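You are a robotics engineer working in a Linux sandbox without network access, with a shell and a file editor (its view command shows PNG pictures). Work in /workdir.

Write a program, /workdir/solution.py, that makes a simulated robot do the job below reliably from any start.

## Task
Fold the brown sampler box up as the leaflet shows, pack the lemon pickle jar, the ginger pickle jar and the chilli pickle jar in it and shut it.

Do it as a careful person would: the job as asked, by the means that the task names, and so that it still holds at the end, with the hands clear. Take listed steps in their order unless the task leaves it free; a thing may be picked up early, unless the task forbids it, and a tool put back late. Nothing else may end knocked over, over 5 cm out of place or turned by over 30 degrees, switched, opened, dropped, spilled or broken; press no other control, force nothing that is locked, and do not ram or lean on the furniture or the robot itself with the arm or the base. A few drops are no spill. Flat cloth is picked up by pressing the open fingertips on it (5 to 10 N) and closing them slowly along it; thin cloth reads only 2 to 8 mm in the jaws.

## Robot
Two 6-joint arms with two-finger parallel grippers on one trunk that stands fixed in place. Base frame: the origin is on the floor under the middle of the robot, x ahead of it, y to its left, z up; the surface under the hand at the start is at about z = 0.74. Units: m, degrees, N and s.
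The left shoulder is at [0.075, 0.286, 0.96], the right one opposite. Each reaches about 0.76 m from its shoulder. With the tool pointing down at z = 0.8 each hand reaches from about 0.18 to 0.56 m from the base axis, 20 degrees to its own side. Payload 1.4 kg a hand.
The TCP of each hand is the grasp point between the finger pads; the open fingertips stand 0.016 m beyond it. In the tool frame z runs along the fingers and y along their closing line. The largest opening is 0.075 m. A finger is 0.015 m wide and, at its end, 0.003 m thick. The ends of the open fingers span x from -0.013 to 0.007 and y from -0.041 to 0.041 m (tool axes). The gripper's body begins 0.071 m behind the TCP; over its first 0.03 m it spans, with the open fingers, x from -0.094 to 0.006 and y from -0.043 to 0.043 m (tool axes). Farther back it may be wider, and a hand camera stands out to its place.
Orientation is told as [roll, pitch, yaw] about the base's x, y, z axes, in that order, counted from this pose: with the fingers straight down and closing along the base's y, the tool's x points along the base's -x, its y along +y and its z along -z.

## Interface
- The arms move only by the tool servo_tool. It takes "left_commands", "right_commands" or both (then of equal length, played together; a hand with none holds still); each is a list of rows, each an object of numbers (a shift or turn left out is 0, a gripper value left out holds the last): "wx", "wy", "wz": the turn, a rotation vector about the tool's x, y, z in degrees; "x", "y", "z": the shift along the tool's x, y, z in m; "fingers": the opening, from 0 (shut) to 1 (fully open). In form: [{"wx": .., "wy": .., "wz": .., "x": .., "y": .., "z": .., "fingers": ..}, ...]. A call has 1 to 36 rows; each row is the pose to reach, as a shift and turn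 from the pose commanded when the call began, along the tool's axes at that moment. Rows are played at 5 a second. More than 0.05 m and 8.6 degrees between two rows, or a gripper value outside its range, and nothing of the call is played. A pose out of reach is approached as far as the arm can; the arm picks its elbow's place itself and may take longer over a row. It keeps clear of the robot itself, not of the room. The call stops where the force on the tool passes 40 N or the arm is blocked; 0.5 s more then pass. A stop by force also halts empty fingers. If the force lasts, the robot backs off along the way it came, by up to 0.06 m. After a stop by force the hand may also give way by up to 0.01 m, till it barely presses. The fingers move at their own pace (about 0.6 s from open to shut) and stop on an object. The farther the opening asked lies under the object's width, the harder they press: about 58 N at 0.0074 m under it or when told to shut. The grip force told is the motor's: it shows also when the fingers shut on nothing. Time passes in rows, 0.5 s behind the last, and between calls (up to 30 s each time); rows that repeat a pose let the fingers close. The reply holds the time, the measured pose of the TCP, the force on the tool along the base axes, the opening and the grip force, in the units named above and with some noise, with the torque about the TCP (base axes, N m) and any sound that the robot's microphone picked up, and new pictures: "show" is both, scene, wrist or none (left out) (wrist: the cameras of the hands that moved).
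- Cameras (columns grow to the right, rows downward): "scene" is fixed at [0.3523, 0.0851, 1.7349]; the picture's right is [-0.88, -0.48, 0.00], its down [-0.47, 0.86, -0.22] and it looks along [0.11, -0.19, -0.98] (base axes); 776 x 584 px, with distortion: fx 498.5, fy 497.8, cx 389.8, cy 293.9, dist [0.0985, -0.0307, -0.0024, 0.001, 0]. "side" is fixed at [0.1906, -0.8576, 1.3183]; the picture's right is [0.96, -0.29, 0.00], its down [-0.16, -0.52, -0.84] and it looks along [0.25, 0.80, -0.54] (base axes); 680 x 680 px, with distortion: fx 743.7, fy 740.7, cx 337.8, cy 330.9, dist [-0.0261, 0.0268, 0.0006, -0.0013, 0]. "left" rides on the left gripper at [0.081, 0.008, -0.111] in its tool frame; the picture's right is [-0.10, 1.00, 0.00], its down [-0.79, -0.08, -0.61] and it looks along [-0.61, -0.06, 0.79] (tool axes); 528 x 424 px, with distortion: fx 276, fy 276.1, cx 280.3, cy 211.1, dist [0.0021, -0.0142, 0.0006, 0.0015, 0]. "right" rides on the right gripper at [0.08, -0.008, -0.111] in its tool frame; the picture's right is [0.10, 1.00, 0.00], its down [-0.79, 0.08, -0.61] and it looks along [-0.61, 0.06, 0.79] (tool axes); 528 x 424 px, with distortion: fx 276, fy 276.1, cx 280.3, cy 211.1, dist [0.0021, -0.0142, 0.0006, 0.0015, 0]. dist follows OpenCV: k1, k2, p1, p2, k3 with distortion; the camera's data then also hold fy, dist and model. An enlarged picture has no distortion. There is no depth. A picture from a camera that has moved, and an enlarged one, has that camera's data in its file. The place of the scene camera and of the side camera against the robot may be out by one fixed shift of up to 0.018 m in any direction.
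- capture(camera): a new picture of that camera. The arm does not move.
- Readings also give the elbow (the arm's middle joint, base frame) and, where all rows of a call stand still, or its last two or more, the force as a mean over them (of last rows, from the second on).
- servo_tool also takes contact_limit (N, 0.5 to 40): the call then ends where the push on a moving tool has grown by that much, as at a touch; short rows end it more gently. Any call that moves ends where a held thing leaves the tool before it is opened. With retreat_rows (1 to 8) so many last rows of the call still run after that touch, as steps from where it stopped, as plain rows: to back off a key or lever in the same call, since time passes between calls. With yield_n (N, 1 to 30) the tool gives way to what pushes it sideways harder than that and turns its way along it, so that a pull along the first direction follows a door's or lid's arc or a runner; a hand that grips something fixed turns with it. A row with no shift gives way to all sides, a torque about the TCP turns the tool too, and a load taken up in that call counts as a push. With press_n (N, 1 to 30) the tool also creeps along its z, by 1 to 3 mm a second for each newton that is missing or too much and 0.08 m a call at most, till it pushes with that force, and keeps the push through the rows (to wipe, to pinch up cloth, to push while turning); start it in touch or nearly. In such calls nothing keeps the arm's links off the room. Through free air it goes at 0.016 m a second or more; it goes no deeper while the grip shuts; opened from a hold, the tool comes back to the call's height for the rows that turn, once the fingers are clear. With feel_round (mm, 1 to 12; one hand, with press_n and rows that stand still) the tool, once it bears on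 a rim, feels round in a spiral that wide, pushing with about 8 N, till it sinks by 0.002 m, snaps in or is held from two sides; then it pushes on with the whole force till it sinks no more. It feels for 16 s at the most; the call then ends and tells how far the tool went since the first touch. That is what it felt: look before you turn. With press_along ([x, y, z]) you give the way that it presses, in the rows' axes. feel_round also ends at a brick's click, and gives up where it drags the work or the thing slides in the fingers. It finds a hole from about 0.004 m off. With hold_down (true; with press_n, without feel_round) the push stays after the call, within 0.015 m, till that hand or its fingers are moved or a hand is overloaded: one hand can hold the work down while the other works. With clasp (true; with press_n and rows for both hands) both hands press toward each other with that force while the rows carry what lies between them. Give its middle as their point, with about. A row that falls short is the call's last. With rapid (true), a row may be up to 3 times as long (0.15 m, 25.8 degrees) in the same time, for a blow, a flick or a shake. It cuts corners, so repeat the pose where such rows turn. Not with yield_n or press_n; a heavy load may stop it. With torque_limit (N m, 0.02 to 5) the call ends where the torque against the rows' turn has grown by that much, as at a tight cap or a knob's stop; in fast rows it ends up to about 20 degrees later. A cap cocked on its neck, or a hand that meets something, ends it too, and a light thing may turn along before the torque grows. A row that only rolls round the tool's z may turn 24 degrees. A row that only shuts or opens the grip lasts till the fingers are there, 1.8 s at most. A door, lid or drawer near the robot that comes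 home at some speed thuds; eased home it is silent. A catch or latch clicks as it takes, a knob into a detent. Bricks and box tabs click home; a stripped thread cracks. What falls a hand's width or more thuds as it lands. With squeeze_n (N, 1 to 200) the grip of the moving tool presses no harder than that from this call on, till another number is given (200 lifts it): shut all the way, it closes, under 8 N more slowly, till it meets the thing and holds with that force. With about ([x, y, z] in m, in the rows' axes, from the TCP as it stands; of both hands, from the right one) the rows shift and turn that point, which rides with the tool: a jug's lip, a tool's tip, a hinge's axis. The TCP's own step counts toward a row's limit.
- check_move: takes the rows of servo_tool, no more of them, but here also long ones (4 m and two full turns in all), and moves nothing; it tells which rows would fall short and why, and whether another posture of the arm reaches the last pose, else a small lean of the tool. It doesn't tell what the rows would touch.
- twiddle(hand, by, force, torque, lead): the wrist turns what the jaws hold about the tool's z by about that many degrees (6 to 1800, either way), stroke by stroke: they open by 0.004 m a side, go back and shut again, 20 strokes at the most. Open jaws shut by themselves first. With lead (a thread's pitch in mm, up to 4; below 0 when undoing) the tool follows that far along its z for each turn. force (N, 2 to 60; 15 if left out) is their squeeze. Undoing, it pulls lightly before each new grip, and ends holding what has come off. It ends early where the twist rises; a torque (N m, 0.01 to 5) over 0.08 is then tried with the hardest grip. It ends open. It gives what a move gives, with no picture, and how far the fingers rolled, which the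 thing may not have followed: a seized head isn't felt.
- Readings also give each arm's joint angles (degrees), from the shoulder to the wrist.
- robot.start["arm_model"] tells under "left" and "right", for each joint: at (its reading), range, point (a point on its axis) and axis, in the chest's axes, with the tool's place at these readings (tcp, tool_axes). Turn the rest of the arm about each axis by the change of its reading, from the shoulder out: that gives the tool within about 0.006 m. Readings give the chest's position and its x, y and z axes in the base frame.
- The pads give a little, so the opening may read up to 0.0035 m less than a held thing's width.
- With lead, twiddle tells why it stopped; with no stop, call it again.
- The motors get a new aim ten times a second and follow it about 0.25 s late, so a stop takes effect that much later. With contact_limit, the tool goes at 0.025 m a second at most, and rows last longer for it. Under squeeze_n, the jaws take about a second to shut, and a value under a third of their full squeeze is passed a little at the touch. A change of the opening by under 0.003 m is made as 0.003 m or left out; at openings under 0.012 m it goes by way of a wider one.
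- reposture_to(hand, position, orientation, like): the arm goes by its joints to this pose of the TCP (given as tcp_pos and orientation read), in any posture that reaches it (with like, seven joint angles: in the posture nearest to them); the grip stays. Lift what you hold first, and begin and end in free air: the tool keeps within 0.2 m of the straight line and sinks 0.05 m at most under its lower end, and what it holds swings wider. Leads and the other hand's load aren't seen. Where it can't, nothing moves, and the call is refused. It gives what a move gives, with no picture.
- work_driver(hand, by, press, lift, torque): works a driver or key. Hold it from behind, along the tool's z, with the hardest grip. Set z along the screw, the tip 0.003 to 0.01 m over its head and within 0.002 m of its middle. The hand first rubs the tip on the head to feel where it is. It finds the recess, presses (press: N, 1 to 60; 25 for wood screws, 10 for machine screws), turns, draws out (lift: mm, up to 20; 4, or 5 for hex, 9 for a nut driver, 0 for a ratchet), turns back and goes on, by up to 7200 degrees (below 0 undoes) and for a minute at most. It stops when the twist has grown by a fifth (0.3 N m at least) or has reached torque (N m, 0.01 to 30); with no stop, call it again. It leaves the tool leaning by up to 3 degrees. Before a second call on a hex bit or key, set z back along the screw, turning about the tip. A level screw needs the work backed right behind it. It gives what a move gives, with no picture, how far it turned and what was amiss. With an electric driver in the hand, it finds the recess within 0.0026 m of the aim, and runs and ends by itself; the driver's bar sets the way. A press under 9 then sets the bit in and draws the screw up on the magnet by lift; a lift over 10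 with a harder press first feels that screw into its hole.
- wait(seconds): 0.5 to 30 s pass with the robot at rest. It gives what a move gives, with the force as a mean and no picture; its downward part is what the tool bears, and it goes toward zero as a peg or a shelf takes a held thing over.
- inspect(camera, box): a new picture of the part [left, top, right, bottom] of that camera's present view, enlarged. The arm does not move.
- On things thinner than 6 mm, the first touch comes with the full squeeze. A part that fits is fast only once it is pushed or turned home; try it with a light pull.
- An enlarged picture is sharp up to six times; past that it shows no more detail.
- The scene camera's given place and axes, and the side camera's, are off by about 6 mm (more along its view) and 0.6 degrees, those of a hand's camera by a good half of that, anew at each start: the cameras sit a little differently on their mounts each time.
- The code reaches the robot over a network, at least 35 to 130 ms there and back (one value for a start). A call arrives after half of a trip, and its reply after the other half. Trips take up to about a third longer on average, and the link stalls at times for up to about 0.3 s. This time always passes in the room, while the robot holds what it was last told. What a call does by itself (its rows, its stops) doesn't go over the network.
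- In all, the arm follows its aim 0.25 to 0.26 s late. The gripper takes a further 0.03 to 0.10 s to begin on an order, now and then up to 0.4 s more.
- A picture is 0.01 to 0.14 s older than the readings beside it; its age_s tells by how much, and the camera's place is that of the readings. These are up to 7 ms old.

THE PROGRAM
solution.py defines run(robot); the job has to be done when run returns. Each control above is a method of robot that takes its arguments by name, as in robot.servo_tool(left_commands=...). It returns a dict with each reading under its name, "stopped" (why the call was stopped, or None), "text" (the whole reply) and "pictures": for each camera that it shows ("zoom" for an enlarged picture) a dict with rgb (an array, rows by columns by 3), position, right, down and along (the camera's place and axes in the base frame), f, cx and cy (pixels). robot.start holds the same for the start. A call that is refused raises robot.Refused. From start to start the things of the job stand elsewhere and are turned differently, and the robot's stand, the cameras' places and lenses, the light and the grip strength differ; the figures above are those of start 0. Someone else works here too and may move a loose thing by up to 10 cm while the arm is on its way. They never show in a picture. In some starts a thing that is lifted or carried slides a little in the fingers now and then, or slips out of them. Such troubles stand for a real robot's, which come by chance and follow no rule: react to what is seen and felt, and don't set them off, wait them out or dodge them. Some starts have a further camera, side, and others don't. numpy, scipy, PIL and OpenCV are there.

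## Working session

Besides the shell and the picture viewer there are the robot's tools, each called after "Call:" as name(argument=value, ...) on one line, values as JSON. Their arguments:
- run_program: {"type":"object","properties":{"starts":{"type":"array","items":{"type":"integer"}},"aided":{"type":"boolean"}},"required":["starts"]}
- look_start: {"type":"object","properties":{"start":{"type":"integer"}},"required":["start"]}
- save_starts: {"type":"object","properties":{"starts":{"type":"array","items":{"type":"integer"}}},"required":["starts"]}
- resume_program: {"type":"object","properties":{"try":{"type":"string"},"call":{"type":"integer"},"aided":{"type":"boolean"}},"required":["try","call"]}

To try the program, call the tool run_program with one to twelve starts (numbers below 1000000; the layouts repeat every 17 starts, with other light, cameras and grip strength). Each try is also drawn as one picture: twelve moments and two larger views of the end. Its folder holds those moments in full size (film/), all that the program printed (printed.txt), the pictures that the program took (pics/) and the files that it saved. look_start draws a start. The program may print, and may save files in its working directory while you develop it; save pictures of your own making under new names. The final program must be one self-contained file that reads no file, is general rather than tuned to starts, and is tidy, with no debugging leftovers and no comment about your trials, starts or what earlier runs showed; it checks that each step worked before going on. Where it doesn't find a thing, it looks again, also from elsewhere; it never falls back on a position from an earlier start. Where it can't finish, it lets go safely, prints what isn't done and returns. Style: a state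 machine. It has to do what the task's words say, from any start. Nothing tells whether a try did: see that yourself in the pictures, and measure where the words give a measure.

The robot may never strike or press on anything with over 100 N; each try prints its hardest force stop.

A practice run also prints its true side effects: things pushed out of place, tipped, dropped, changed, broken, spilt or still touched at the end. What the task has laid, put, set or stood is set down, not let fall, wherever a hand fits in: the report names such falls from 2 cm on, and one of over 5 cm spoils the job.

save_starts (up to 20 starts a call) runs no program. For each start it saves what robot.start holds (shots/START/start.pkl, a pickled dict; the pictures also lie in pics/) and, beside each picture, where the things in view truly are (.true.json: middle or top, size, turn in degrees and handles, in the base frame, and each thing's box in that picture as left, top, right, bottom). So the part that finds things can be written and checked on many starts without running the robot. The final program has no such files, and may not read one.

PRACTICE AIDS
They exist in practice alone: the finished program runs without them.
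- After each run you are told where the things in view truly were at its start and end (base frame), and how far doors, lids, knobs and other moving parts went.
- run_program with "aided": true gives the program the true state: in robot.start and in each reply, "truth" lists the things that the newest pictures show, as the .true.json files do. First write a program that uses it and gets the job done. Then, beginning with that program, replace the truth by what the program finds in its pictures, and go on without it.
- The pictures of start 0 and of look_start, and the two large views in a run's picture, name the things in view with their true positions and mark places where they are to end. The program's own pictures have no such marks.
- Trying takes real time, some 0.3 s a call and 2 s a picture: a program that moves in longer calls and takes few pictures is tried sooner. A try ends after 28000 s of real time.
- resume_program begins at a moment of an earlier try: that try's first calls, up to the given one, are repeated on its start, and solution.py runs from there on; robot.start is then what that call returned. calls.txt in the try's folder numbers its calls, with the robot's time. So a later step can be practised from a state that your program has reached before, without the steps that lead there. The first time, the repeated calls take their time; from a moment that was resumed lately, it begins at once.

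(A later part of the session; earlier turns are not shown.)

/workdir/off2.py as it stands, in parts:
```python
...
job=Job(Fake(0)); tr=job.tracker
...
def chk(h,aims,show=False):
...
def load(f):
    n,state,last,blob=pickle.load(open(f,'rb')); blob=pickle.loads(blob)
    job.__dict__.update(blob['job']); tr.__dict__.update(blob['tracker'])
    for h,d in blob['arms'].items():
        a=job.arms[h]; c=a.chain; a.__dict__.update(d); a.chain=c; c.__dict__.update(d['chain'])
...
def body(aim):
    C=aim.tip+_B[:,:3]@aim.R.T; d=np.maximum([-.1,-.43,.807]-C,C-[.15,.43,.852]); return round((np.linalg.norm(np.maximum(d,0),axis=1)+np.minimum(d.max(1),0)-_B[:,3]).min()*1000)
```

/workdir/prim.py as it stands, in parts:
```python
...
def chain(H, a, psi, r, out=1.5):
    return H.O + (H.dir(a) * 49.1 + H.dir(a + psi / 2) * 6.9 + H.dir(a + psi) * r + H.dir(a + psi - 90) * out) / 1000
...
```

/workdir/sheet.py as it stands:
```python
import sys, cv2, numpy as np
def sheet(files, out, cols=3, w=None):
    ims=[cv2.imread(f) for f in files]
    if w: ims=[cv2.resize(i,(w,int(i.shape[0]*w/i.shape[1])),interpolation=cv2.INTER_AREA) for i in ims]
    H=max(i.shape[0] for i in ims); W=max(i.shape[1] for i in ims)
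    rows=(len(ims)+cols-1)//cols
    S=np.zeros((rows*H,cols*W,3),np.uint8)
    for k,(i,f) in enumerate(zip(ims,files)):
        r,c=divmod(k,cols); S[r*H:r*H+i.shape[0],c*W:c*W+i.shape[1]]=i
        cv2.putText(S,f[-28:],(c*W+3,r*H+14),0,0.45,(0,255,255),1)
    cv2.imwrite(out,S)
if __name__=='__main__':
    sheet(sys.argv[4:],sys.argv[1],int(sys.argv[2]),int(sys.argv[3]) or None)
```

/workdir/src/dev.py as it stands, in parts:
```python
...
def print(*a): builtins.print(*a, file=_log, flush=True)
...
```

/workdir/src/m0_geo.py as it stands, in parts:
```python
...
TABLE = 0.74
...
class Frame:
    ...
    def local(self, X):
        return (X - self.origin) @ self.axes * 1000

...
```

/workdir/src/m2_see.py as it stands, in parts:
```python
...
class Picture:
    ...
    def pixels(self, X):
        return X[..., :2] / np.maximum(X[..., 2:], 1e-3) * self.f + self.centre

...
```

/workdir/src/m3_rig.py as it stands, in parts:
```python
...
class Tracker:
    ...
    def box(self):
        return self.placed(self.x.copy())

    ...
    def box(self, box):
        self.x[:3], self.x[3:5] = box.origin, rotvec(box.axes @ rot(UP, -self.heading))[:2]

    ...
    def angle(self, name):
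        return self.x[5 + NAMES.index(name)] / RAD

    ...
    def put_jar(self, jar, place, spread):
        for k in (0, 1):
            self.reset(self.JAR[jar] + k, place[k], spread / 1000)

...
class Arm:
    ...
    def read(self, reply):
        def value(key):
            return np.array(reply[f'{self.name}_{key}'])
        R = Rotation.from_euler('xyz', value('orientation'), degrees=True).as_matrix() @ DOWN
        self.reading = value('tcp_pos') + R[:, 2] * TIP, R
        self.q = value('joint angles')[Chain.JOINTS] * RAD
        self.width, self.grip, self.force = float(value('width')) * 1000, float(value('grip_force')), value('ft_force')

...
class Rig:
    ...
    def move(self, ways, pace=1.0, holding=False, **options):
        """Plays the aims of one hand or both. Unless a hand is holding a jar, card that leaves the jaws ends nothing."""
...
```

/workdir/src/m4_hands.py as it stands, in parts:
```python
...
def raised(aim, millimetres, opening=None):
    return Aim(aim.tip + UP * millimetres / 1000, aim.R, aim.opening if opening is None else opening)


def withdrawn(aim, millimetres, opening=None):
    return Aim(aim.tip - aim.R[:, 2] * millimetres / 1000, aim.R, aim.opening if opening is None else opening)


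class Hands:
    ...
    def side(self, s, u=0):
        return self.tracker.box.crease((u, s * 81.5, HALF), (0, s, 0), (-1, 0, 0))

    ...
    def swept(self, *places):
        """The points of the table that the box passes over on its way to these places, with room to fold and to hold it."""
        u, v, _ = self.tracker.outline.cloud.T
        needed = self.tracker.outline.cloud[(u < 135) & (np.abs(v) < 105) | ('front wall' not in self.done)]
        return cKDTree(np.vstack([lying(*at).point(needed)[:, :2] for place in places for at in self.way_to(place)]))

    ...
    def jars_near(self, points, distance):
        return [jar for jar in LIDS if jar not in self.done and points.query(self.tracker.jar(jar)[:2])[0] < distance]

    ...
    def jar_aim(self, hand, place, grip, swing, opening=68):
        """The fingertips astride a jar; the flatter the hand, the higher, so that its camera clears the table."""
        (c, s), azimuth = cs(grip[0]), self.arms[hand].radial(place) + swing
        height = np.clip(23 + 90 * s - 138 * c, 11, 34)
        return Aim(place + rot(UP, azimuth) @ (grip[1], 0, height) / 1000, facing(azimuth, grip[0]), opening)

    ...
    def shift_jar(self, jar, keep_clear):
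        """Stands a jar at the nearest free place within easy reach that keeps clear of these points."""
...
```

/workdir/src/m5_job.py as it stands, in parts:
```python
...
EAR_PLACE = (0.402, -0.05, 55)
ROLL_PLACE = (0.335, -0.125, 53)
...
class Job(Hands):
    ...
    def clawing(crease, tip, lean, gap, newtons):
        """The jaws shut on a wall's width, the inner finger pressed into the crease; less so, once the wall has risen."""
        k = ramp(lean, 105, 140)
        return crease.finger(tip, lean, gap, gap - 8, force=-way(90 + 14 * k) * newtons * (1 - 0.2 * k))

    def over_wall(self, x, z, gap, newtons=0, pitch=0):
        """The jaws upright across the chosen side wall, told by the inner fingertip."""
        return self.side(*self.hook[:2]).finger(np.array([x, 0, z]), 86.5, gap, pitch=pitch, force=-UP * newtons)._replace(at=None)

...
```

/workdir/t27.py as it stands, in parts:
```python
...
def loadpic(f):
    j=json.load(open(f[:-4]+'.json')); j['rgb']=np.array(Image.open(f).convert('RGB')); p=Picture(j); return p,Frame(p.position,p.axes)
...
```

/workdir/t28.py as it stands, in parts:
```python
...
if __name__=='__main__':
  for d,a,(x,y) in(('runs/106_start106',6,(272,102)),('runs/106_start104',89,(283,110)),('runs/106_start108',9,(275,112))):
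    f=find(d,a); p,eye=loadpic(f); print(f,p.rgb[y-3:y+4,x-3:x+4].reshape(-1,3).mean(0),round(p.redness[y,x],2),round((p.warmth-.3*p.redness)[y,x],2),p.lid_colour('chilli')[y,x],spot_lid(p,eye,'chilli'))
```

View /workdir/v/a.png

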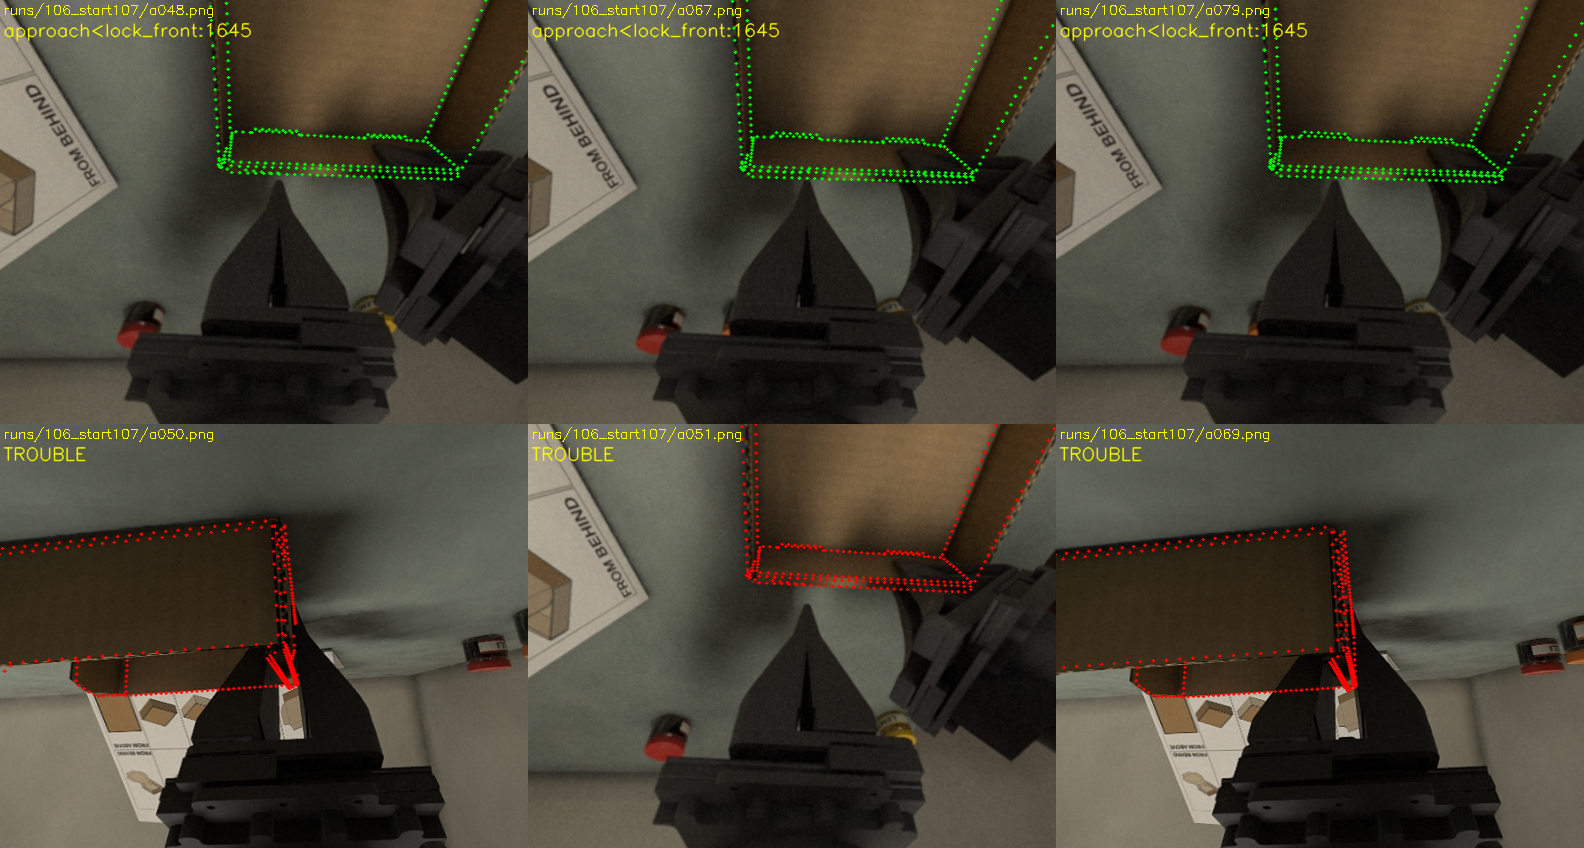

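```bash
cd /workdir && for s in 102 103; do echo $s; grep -E "claw_wall|hold_down|fold_ear" runs/106_start$s/trace.txt | grep -v -E "travel" | cut -c1-100; done; sed -n 1,32p runs/106_start102/log.txt | cut -c1-150 | grep -v "^=="; for s in 104 105 107 108 109; do grep -E "hold_down|claw_wall:146[46]" runs/106_start$s/trace.txt | grep -v travel | sed 's/.*tip//; s/ w.*//' | tr -s ' ' | tr '\n' ';'; echo; done
```

```text
102
30 claw_wall:1461 r tip[   0. -103.    3.] F[-2.  3. 12.] |13| w74.8 g0
31 claw_wall:1464 r tip[   2. -105.    1.] F[-2.  0. 22.] |22| w50.0 g4
32 claw_wall:1466 r tip[   2. -106.    1.] F[ 0. -2. 22.] |22| w45.6 g23
33 claw_wall:1468 r tip[ -0. -96.  22.] F[-2.  6. 26.] |27| w44.8 g23
34 claw_wall:1469 r tip[  -0. -105.   42.] F[ 0. -0. -1.] |1| w73.2 g0
38 claw_wall:1461 r tip[  -1. -105.    3.] F[ 3. -1. 14.] |15| w73.2 g0
39 claw_wall:1464 r tip[   1. -106.    2.] F[ 2. -2. 18.] |18| w50.4 g2
40 claw_wall:1466 r tip[   1. -105.    2.] F[-0. -2. 19.] |19| w39.6 g22
41 claw_wall:1468 r tip[ -1. -95.  20.] F[-0.  6. 21.] |22| w36.8 g20
42 claw_wall:1469 r tip[   1. -105.   44.] F[ 1. -0. -0.] |1| w73.2 g0
62 claw_wall:1461 r tip[-25. 105.   3.] F[ 3. -2. 14.] |14| w73.6 g0
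63 claw_wall:1464 r tip[-25. 106.   1.] F[-0.  1. 23.] |24| w50.4 g8
64 claw_wall:1466 r tip[-25. 107.   1.] F[-1.  4. 23.] |24| w46.8 g23
65 claw_wall:1468 r tip[-27.  97.  20.] F[-4. -2. 23.] |23| w44.8 g21
66 claw_wall:1469 r tip[-26. 105.  43.] F[-1.  0. -0.] |1| w73.6 g0
70 claw_wall:1461 r tip[-25. 105.   1.] F[ 1.  2. 13.] |13| w73.6 g0
71 claw_wall:1464 r tip[-26. 115.   3.] F[4. 1. 2.] |5| w65.6 g0
87 claw_wall:1461 r tip[ -1. 101.   0.] F[-3.  1. 10.] |11| w74.8 g0
88 claw_wall:1464 r tip[ -1. 101.  -0.] F[-2.  4. 20.] |21| w51.6 g13
89 claw_wall:1466 r tip[ -1. 103.  -0.] F[ 1.  5. 22.] |23| w48.0 g22
90 claw_wall:1468 r tip[ -3. 103.   4.] F[5. 2. 2.] |6| w52.4 g0
106 claw_wall:1461 r tip[  1. 104.  -0.] F[ 3.  3. 14.] |15| w73.6 g0
107 claw_wall:1464 r tip[  1. 102.  -1.] F[-2.  6. 23.] |23| w52.8 g17
108 claw_wall:1466 r tip[  1. 103.  -1.] F[-1.  4. 24.] |24| w50.8 g20
109 claw_wall:1468 r tip[ -1. 105.   7.] F[3. 1. 4.] |5| w48.0 g0
125 claw_wall:1461 r tip[  2. 103.  -1.] F[-2.  2. 12.] |12| w73.2 g0
126 claw_wall:1464 r tip[  1. 105.  -1.] F[ 2.  5. 22.] |22| w51.6 g14
127 claw_wall:1466 r tip[  1. 105.  -1.] F[ 2.  5. 24.] |24| w50.4 g22
128 claw_wall:1468 r tip[  1. 107.   6.] F[5. 1. 4.] |6| w50.4 g1
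103
67 claw_wall:1461 r tip[ -1. 106.   5.] F[-1. -2. 16.] |16| w74.8 g0
68 claw_wall:1464 r tip[ -0. 107.   3.] F[ 1. -0. 23.] |23| w50.2 g5
69 claw_wall:1466 r tip[ -0. 107.   3.] F[-3.  1. 22.] |22| w45.8 g22
70 claw_wall:1468 r tip[-2. 97. 22.] F[-4. -1. 23.] |23| w44.7 g20
71 claw_wall:1469 r tip[ -1. 106.  42.] F[ 1. -1. -2.] |2| w73.3 g0
75 claw_wall:1461 r tip[  0. 107.   4.] F[-2. -2. 17.] |18| w72.8 g0
76 claw_wall:1464 r tip[  1. 106.   3.] F[-2.  0. 23.] |23| w50.2 g2
79 claw_wall:1466 r tip[  0. 103.   3.] F[ 2.  2. 25.] |25| w34.1 g6
81 claw_wall:1468 r tip[-2. 93. 14.] F[-3. -2. 20.] |21| w25.3 g4
82 claw_wall:1469 r tip[ -2. 105.  41.] F[ 0.  0. -1.] |1| w73.7 g0
101 claw_wall:1461 r tip[  -1. -107.    4.] F[ 4. -2. 16.] |17| w72.8 g0
102 claw_wall:1464 r tip[   1. -104.    1.] F[ 1. -3. 27.] |27| w51.3 g10
103 claw_wall:1466 r tip[  -2. -104.    5.] F[-9.  5.  4.] |11| w58.5 g0
120 claw_wall:1461 r tip[   4. -103.    3.] F[-2.  4. 18.] |18| w71.9 g0
121 claw_wall:1464 r tip[   4. -105.    1.] F[-3.  0. 27.] |27| w50.6 g8
122 claw_wall:1466 r tip[   5. -105.    0.] F[ 0. -2. 27.] |27| w45.3 g22
123 claw_wall:1468 r tip[  4. -97.  23.] F[-0.  7. 25.] |26| w44.9 g23
124 claw_wall:1469 r tip[   3. -105.   40.] F[ 8. -5. -1.] |9| w73.9 g0
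128 claw_wall:1461 r tip[   2. -106.    3.] F[ 1.  1. 17.] |17| w73.7 g0
129 claw_wall:1464 r tip[   2. -105.    1.] F[-2.  2. 23.] |23| w49.9 g1
130 claw_wall:1466 r tip[   4. -103.    1.] F[-2.  1. 25.] |25| w36.3 g8
132 claw_wall:1468 r tip[  3. -94.  16.] F[ 2.  3. 22.] |22| w27.3 g4
133 claw_wall:1469 r tip[   1. -103.   39.] F[ 9. -5. -1.] |10| w73.5 g0
148 hold_down<back_ears:1506 l tip[163.  29.   3.] F[-1. -0. 27.] |27| w0.0 g45
151 fold_ear:1531 r tip[-51.  79.  24.] F[1. 0. 4.] |4| w7.0 g58
171 hold_down<back_ears:1506 l tip[165.  17.   9.] F[ 1. -3.  6.] |7| w0.0 g44
175 fold_ear:1531 r tip[-47. 104.  82.] F[-3.  0. -0.] |3| w26.4 g0
180 fold_ear:1531 r tip[-48. -91.  81.] F[-4.  2. -1.] |4| w26.0 g0
192 fold_ear:1531 l tip[58. 74. 89.] F[-0. -5. -2.] |5| w43.6 g0
197 fold_ear:1531 l tip[ 57. -64. 119.] F[-1. -0. -1.] |1| w0.0 g41
  a0 S survey:1371 s0.82 z0 box(341 -120 58 t0) err(7 14 0.4)
  a1 R survey:1378 s0.80 z3 err(1 9 0.4)
  a3 L survey:1378 s0.78 z4 err(3 6 -0.1)
  a8 L shift_jar<clear_table:1390 NONE
  a9 S find_jars<clear_table:1386 s0.83 z0 err(4 8 -0.1)
  a12 R claw_wall:1471 0:4.8/0.90 [Fwa 27] Fwa=27-0
  a14 R claw_wall:1471 0:6.2/0.78 [Fwa 43] Fwa=44-1 box(347 -123 58 t0)
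  a16 R pinch_wall:1482 0:2.7/0.56 15:3.5/0.64 Fwa=84+3 err(2 5 -0.2)
  a17 SR carry<pinch_wall:1483 0:15.5/0.66 box(397 -56 57 t0) err(4 7 -0.7)
  a19 RS bend_wall:1498 0:22.9/0.77 [Fwa 79] Fwa=83-5 box(400 -57 57 t0)
  a21 SR approach<claw_wall:1457 0:18.1/0.65 15:18.4/0.65
  a23 R claw_wall:1471 0:3.5/0.70 [Nwa 25] Nwa=27-2
   ! claw_wall:1464 stopped in row 2 (right hand): the force on the tool passed its limit at 40 N
TROUBLE stopped in row 2 (right hand): the force on the tool passed its limit at 40 N (the readings are from after the stop); the commanded pose is no
  a25-27  box(390 -54 55 t0) err(14 3 1.8)
claw_wall: stopped in row 2 (right hand): the force on the tool passed its limit at 40 N (the readings are from after the stop); the commanded pose is
  a28 S look_round:1973 0:23.8/0.83 err(4 6 -0.3)
[ -2. 107. 1.] F[ 1. 0. 24.] |24|;[ -2. 108. 1.] F[ 1. 5. 24.] |24|;[ -2. 106. 3.] F[ 1. 0. 19.] |19|;[ -2. 103. 3.] F[-1. 2. 19.] |19|;[ -24. -105. 1.] F[-0. -2. 24.] |24|;[ -24. -105. 1.] F[-3. -1. 25.] |25|;[ -23. -102. -1.] F[ 2. -1. 21.] |21|;[-23. -99. -1.] F[ 3. -1. 20.] |21|;[163. 27. 4.] F[-0. 3. 26.] |26|;
[ 28. -104. -0.] F[-3. 1. 24.] |25|;[ 28. -105. 0.] F[-3. -2. 24.] |25|;[ 27. -102. -2.] F[-4. 4. 23.] |24|;[ 29. -103. -2.] F[-1. -2. 24.] |24|;[-50. 111. 2.] F[-2. 5. 28.] |28|;[-50. 111. 2.] F[-0. 4. 27.] |27|;[-49. 106. 1.] F[ 1. 5. 22.] |22|;[-48. 107. 1.] F[-4. 4. 22.] |23|;[164. 24. 5.] F[ 0. 4. 26.] |26|;
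[ 0. -106. 2.] F[ 2. -2. 26.] |26|;[ -0. -106. 2.] F[ 1. -4. 25.] |26|;[ 1. -105. 2.] F[-2. 0. 19.] |19|;[ 1. -104. 3.] F[ 2. -2. 21.] |21|;[ -2. 106. 1.] F[-0. 0. 25.] |25|;[ -2. 107. 1.] F[ 2. 3. 24.] |25|;[ -0. 106. 1.] F[-2. -0. 21.] |21|;[ -0. 105. 1.] F[ 1. 3. 21.] |21|;[165. 26. 3.] F[-0. -1. 23.] |23|;
[ 52. 107. 3.] F[ 0. 2. 24.] |24|;[ 52. 109. 3.] F[-3. 5. 24.] |24|;[ 52. 107. 3.] F[-4. 0. 21.] |21|;[ 53. 104. 3.] F[-1. 2. 18.] |19|;[ 5. -105. -0.] F[ 2. -2. 25.] |25|;[ 5. -106. -0.] F[-2. 0. 25.] |25|;[ 3. -103. -0.] F[-3. 3. 20.] |20|;[ 4. -101. -0.] F[ 1. -1. 21.] |21|;[165. 19. 6.] F[-1. 3. 23.] |23|;
[ -25. -107. 3.] F[-3. -1. 25.] |25|;[ -25. -108. 3.] F[-2. -4. 25.] |25|;[ -25. -106. 3.] F[-2. -1. 20.] |20|;[ -25. -104. 3.] F[ 1. -3. 23.] |23|;[-25. 107. 2.] F[ 1. 1. 27.] |27|;[-25. 108. 2.] F[-0. 3. 29.] |29|;[-25. 107. 2.] F[ 1. 0. 25.] |25|;[-26. 106. 2.] F[ 1. 2. 24.] |24|;[162. 25. 3.] F[ 0. 1. 25.] |25|;
```

```bash
cd /workdir && d=runs/106_start102; python3 sheet.py v/a.png 4 400 $d/a023.png $d/a024.png $d/a025.png $d/a027.png $d/a033.png $d/a035.png $d/a043.png $d/a051.png; cat > t30.py <<'E'
exec(open('off2.py').read())
for n in(68,85):
  for f in sorted(glob.glob('runs/106_start102/snap0*.pkl')):
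    k=int(f[-7:-4])
    if n-1<=k<=n+1:
        load(f); print(f,job.hook,tr.box.origin*1000,tr.heading,tr.angle('near wall'))
        c=job.side(*job.hook[:2]); aims=[job.over_wall(-14,2,73.5,10),job.over_wall(-10,0,61.5,12),job.over_wall(-3,0,49.5,22)]+[job.clawing(c,np.zeros(3),l,48,22) for l in(88.5,100,112,125,145)]
        chk('right',aims,True); print([body(a) for a in aims])
E
python3 t30.py
```

```text
runs/106_start102/snap067.pkl [1, -25, 145] [404. -51. 740.] 56.76789614018477 24.61910046833356
   [52. 44. 98. 35. 92. -6.] 53 {'table': -6, 'card': -3}
   [52. 44. 98. 34. 92. -6.] 54 {'table': -8, 'card': -4}
   [52. 45. 98. 33. 91. -6.] 55 {'table': -12, 'card': -3}
   [51. 45. 98. 33. 88. -6.] 55 {'table': -11, 'card': -7}
   [ 46.  46.  95.  36.  80. -13.] 52 {'table': -10, 'card': -4}
   [ 41.  49.  90.  41.  71. -20.] 47 {'table': -13, 'card': -7}
   [ 36.  56.  82.  49.  61. -28.] 39 {'table': -19, 'card': -5}
   [ 31.  71.  62.  69.  47. -45.] 19 {'table': -35, 'card': -12}
[77, 78, 77, 80, 103, 126, 144, 169]
runs/106_start102/snap084.pkl [1, 0, 145] [396. -49. 740.] 54.77218379315324 25.343917851411373
   [53. 49. 89. 39. 92. -3.] 49 {'table': -7, 'card': -4}
   [53. 49. 89. 39. 92. -3.] 49 {'table': -9, 'card': -4}
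   [53. 49. 89. 37. 92. -3.] 51 {'table': -14, 'card': -3}
   [53. 49. 89. 37. 88. -3.] 51 {'table': -12, 'card': -5}
   [48. 50. 87. 40. 80. -9.] 48 {'table': -11, 'card': -5}
   [ 43.  53.  83.  43.  71. -16.] 45 {'table': -14, 'card': -6}
   [ 38.  59.  76.  50.  60. -24.] 38 {'table': -20, 'card': -6}
   [ 32.  74.  56.  70.  46. -40.] 18 {'table': -35, 'card': -13}
[82, 83, 82, 85, 107, 130, 151, 176]
```

View /workdir/v/a.png

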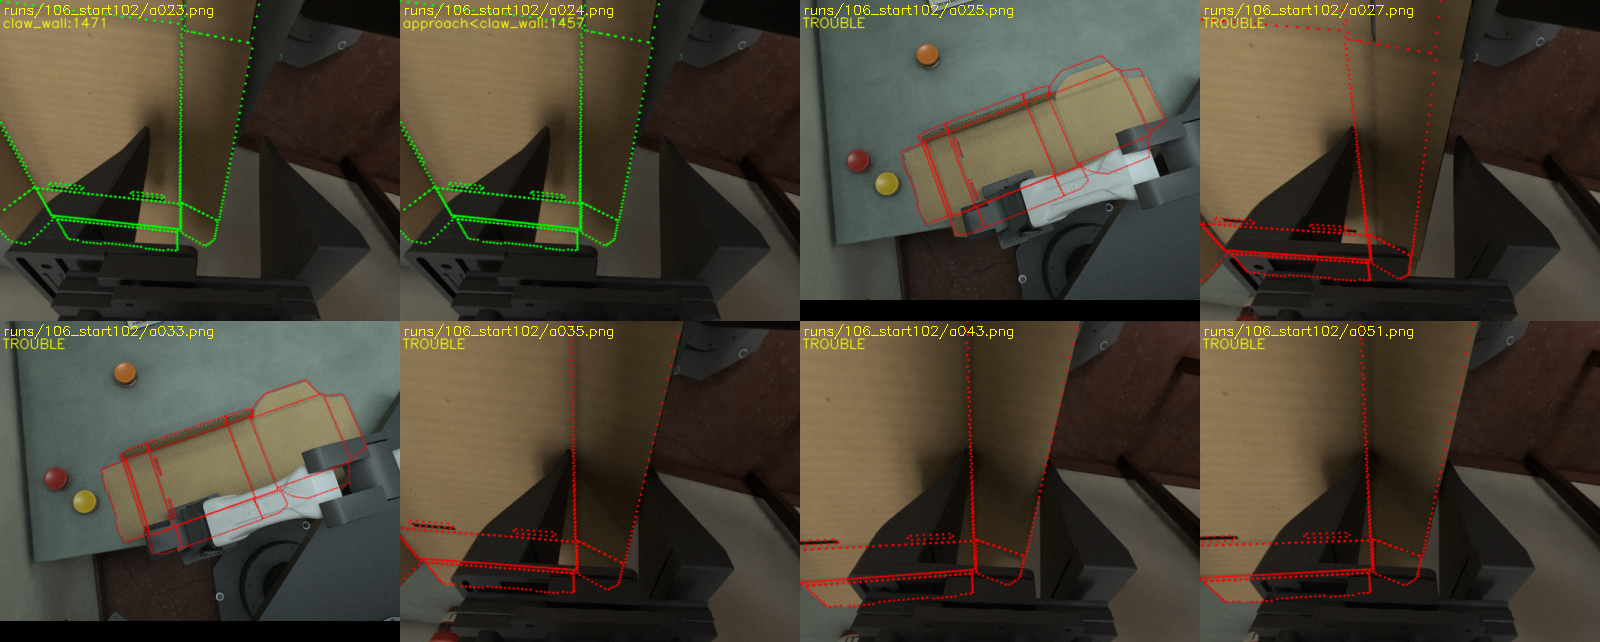

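```bash
cd /workdir && cat > t31.py <<'E'
from t27 import *
T=[]
for i in range(17):
    p,eye=loadpic(f'shots/{i}/pics/000_scene.png')
    a,b=np.meshgrid(np.arange(-.25,.85,.004),np.arange(.15,.85,.004))   # a=x+y, b=x-y
    X=np.stack([(a+b)/2,(a-b)/2,0*a+TABLE],-1); uv=p.pixels(eye.local(X)/1000).astype(np.float32)
    im=cv2.remap(p.rgb[:,:,::-1].copy(),uv[...,0],uv[...,1],cv2.INTER_LINEAR); im=np.clip(im*(130/np.median(im[60:120,120:])),0,255).astype(np.uint8)
    for v in(.25,.30,.70): im[int((v-.15)/.004),::4]=(0,255,0)
    cv2.putText(im,str(i),(3,170),0,.5,(0,255,255)); T.append(im)
T+=[T[0]*0]; cv2.imwrite('v/a.png',cv2.resize(np.vstack([np.hstack(T[i:i+5]) for i in range(0,15,5)]+[np.hstack(T[15:]+[T[-1]]*2)]),None,fx=1.25,fy=1.25))
E
python3 t31.py
```

```text
(no output)
```

View /workdir/v/a.png

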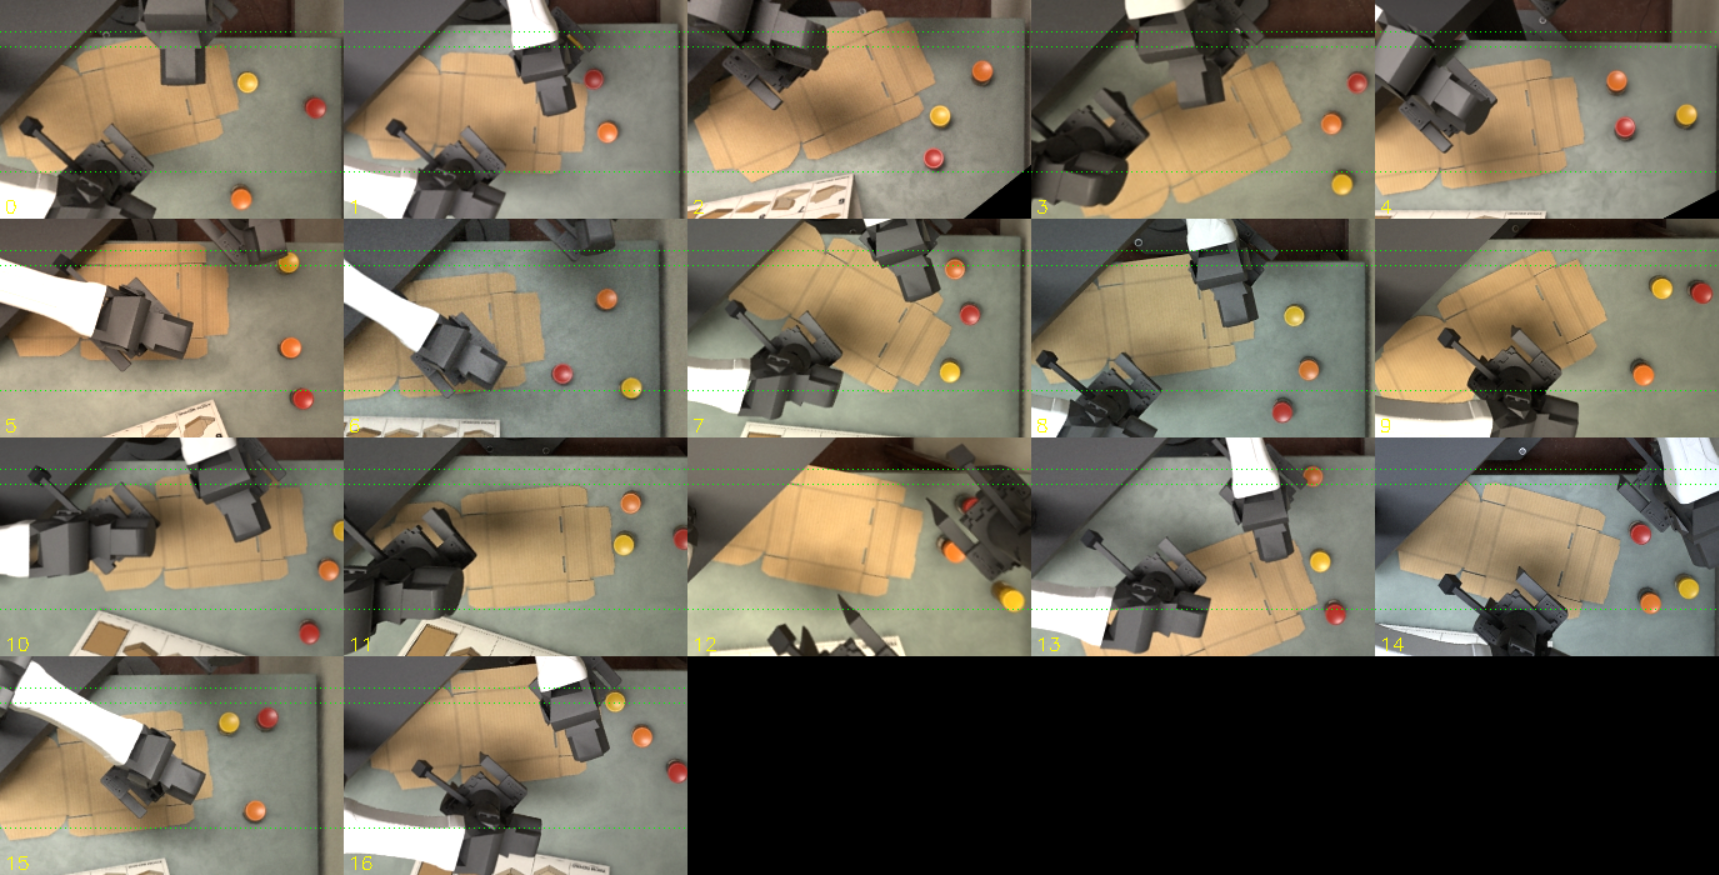

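```bash
cd /workdir && python3 sheet.py v/a.png 4 400 runs/106_start103/a072.png runs/106_start103/a073.png runs/106_start108/a052.png runs/106_start108/a053.png runs/106_start108/a056.png runs/106_start103/a079.png runs/106_start107/a041.png runs/106_start107/a042.png runs/106_start107/a031.png runs/106_start107/a032.png runs/106_start107/a034.png runs/106_start107/a035.png
```

```text
(no output)
```

View /workdir/v/a.png

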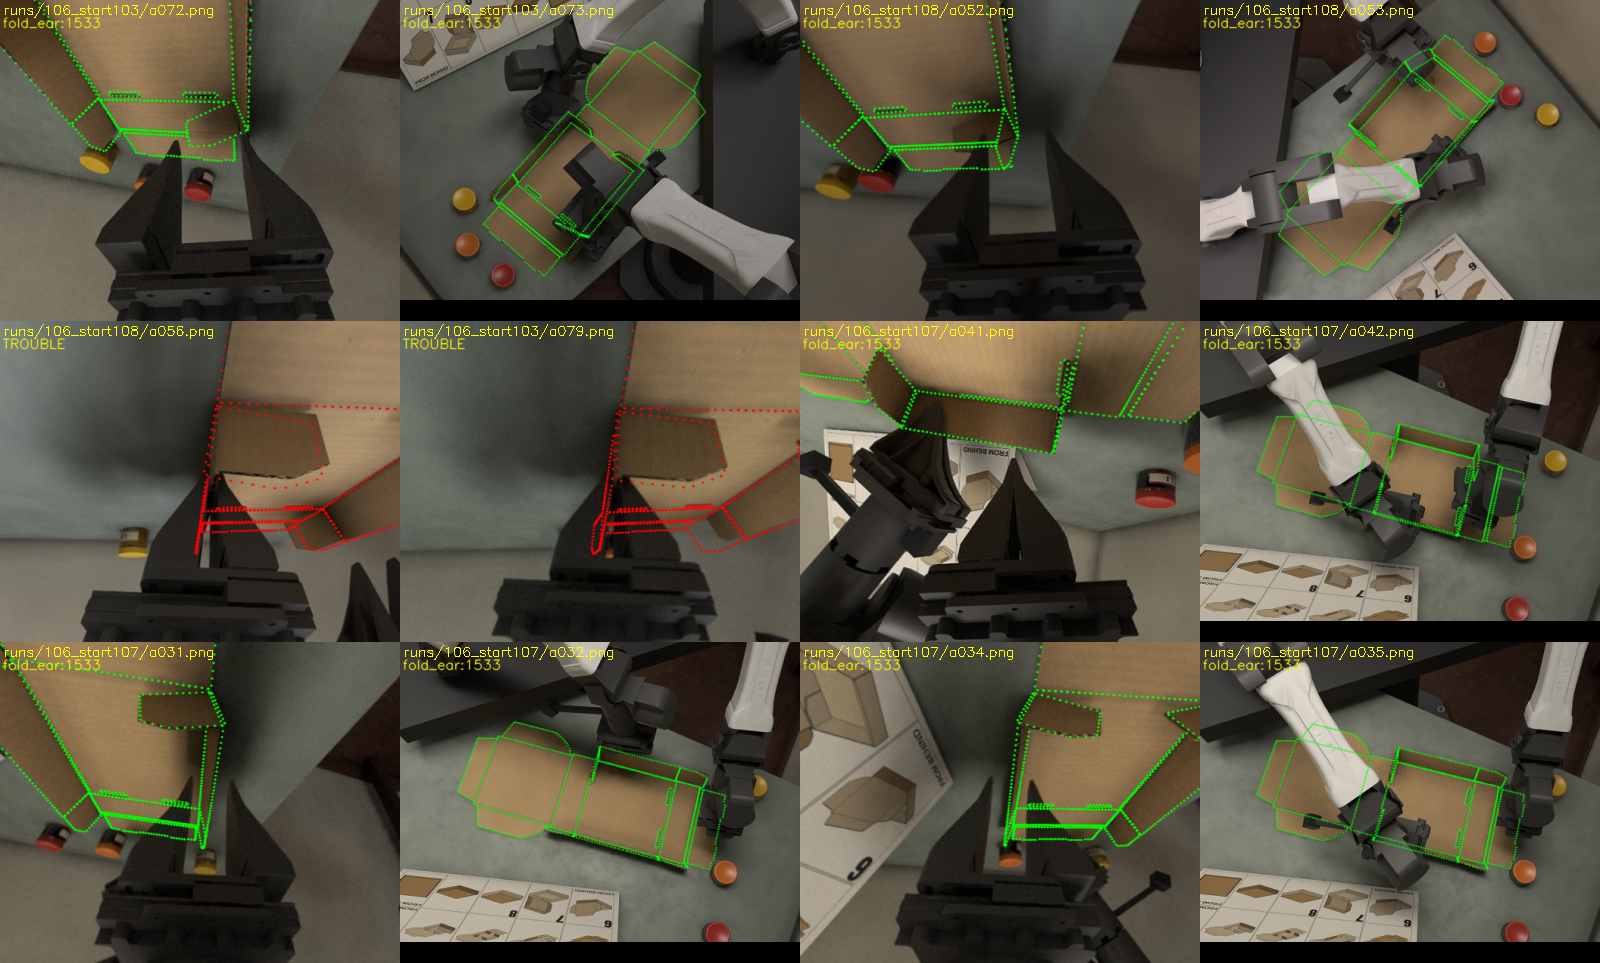

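```bash
cd /workdir && grep -E "pick|set_down" runs/106_start104/trace.txt | head -6;  grep -E "pick|set_down|look_" runs/106_start103/trace.txt | head -12; sed -n 1,12p runs/106_start103/log.txt | cut -c1-150; cat > t32.py <<'E'
exec(open('off2.py').read())
print(np.degrees(job.arms['left'].chain.limits).T)
for run,f in(('106_start104','snap014'),('106_start103','snap014')):
    load(f'runs/{run}/{f}.pkl'); swept=job.swept(EAR_PLACE,ROLL_PLACE)
    def pick(jar,move): 
        print(jar,tr.jar(jar)*1000,move.hand,move.grip,move.swing,move.place*1000,move.last_swing); h=move.hand
        a0=job.jar_aim(h,tr.jar(jar),move.grip,move.swing); a=job.jar_aim(h,move.place,move.grip,move.last_swing)
        chk(h,[a0,raised(a0,18),raised(a0,52),raised(a0,66),raised(a,66),a,raised(a,25),raised(withdrawn(a,15),70)],True); tr.put_jar(jar,move.place,1)
    job.pick=pick
    for jar in sorted(job.jars_near(swept,.031),key=lambda j:-tr.jar(j)[:2].sum()): job.shift_jar(jar,swept)
E
python3 t32.py
```

```text
18 travel<pick:1280 l tip[ 163. -146.   66.] F[-0.  1. -1.] |1| w74.9 g0
20 pick<shift_jar:1339 l tip[ 162. -155.   12.] F[1. 9. 2.] |9| w68.0 g0
21 pinch<pick:1286 l tip[ 162. -156.   12.] F[0. 4. 1.] |4| w42.9 g56
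22 set_down<shift_jar:1340 l tip[ 267. -175.   10.] F[0. 1. 1.] |1| w42.9 g56
23 set_down<shift_jar:1340 l tip[ 267. -173.   75.] F[ 0. -3. -1.] |3| w53.8 g0
16 travel<look_out:1221 l tip[237. -11. 109.] F[-3.  8. -0.] |9| w75.0 g0
18 travel<pick:1280 l tip[239. -16.  66.] F[-3.  6.  1.] |7| w75.0 g0
20 pick<shift_jar:1339 l tip[243. -25.  11.] F[-3.  8.  1.] |9| w68.0 g0
21 pinch<pick:1286 l tip[243. -25.  11.] F[ 2. -5.  1.] |5| w42.7 g58
22 set_down<shift_jar:1340 l tip[301.  18.  11.] F[1. 0. 2.] |2| w42.7 g58
23 set_down<shift_jar:1340 l tip[300.  22.  91.] F[-3.  8. -2.] |9| w53.7 g0
25 travel<look_out:1221 l tip[200. 101. 110.] F[-2.  6. -0.] |7| w74.8 g0
27 travel<pick:1280 l tip[203. 102.  66.] F[ 1. -3. -1.] |3| w74.8 g0
29 pick<shift_jar:1339 l tip[204.  89.  11.] F[-2.  4.  1.] |5| w67.8 g0
30 pinch<pick:1286 l tip[203.  89.  10.] F[-0. -1.  0.] |1| w42.7 g58
31 set_down<shift_jar:1340 l tip[281. 103.  11.] F[-0.  0.  3.] |3| w42.7 g58
32 set_down<shift_jar:1340 l tip[279. 107.  94.] F[-1.  3. -2.] |3| w53.7 g0
== survey call 0 t0 cpu1
  a0 S survey:1371 s0.81 z0 box(375 -111 41 t0) err(21 11 0.1)
  a1 R survey:1378 s0.76 z4 err(12 9 0.0)
  a3 L survey:1378 s0.72 z5 err(7 5 -0.1)
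== clear_table call 14 t32 cpu7
TROUBLE a pose is out of reach [('clear_table', 1390), ('shift_jar', 1340), ('set_down', 1298), ('go', 1023)]
  a14-16 
clear_table: a pose is out of reach
== recover call 42 t68 cpu11
== clear_table call 51 t81 cpu12
== clear_table call 62 t99 cpu14
== side_walls call 63 t99 cpu14
[[-148.  -88.    2.  -88.    2. -118.]
 [ 173.  118.  175.   88.  178.  118.]]
lemon [541.  17. 740.] left (22, 3) 0 [595. 105. 740.] 0
   [30. 69. 48. 43. 91. -0.] 40 {'table': 10, 'jar': 9, 'card': 18}
   [30. 67. 46. 46. 91. -0.] 38 {'jar': 9}
   [30. 66. 42. 52. 91. -0.] 34 {}
   [30. 66. 39. 55. 91. -0.] 31 {}
   [20. 74. 22. 63. 91.  0.] 14 {'wall': -17}
   [20. 74. 38. 48. 91. -0.] 30 {'table': 10, 'wall': -17}
   [20. 73. 34. 52. 91. -0.] 26 {'wall': -17}
   [20. 70. 26. 64. 91.  0.] 18 {'wall': -14}
ginger [578.  35. 740.] left (22, 3) 0 [595. 105. 740.] 0
   [28. 73. 38. 45. 90.  1.] 30 {'table': 9, 'jar': 9, 'card': 14}
   [28. 72. 36. 48. 90.  1.] 28 {'jar': 9}
   [28. 86.  1. 70. 90.  1.] -99 {'jar': 19}
   [28. 82.  5. 69. 90.  1.] -3 {}
   [21. 93.  1. 86. 90.  1.] -99 {'table': -5, 'wall': 2, 'jar': 1}
   [ 21. 105.   1.  93.  90.   1.] -99 {'table': -86, 'jar': -20, 'card': 22}
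   [ 21. 101.   1.  92.  90.   1.] -99 {'table': -62, 'wall': 21, 'jar': -20, 'card': 13}
   [21. 91.  1. 89. 90.  1.] -99 {'table': 12, 'wall': 4, 'jar': -3}
chilli [475.  97. 740.] left (22, 3) -25 [525. 155. 740.] 0
   [ 26.  43.  96.  19.  81. -23.] 69 {'table': 9, 'jar': 9, 'card': 12}
   [ 26.  41.  95.  22.  81. -23.] 66 {'jar': 9}
   [ 26.  37.  93.  28.  81. -23.] 60 {'jar': 25}
   [ 26.  36.  91.  30.  81. -23.] 58 {}
   [19. 40. 85. 31. 90.  1.] 57 {'wall': -4}
   [19. 47. 89. 20. 90.  1.] 68 {'table': 9, 'wall': -4, 'jar': 7}
   [19. 44. 88. 24. 90.  1.] 64 {'wall': -4, 'jar': 16}
   [19. 38. 85. 33. 90.  1.] 55 {'wall': -1}
lemon [388. 130. 740.] left (30, 5) 0 [615.  25. 740.] 0
   [ 29.  25. 134. -11.  90.   2.] 41 {'table': 9, 'jar': 9, 'card': 23}
   [ 29.  21. 133.  -6.  90.   2.] 42 {'jar': 9}
   [ 29.  15. 131.   2.  90.   1.] 44 {'jar': 24}
   [ 29.  13. 129.   6.  90.   1.] 46 {}
   [28. 79. 14. 55. 90.  1.] 6 {}
   [28. 76. 34. 38. 90.  1.] 26 {'table': 9, 'jar': 13}
   [28. 91.  1. 60. 90.  1.] -99 {'table': 12, 'jar': 8}
   [28. 83.  1. 64. 90.  1.] -7 {}
```

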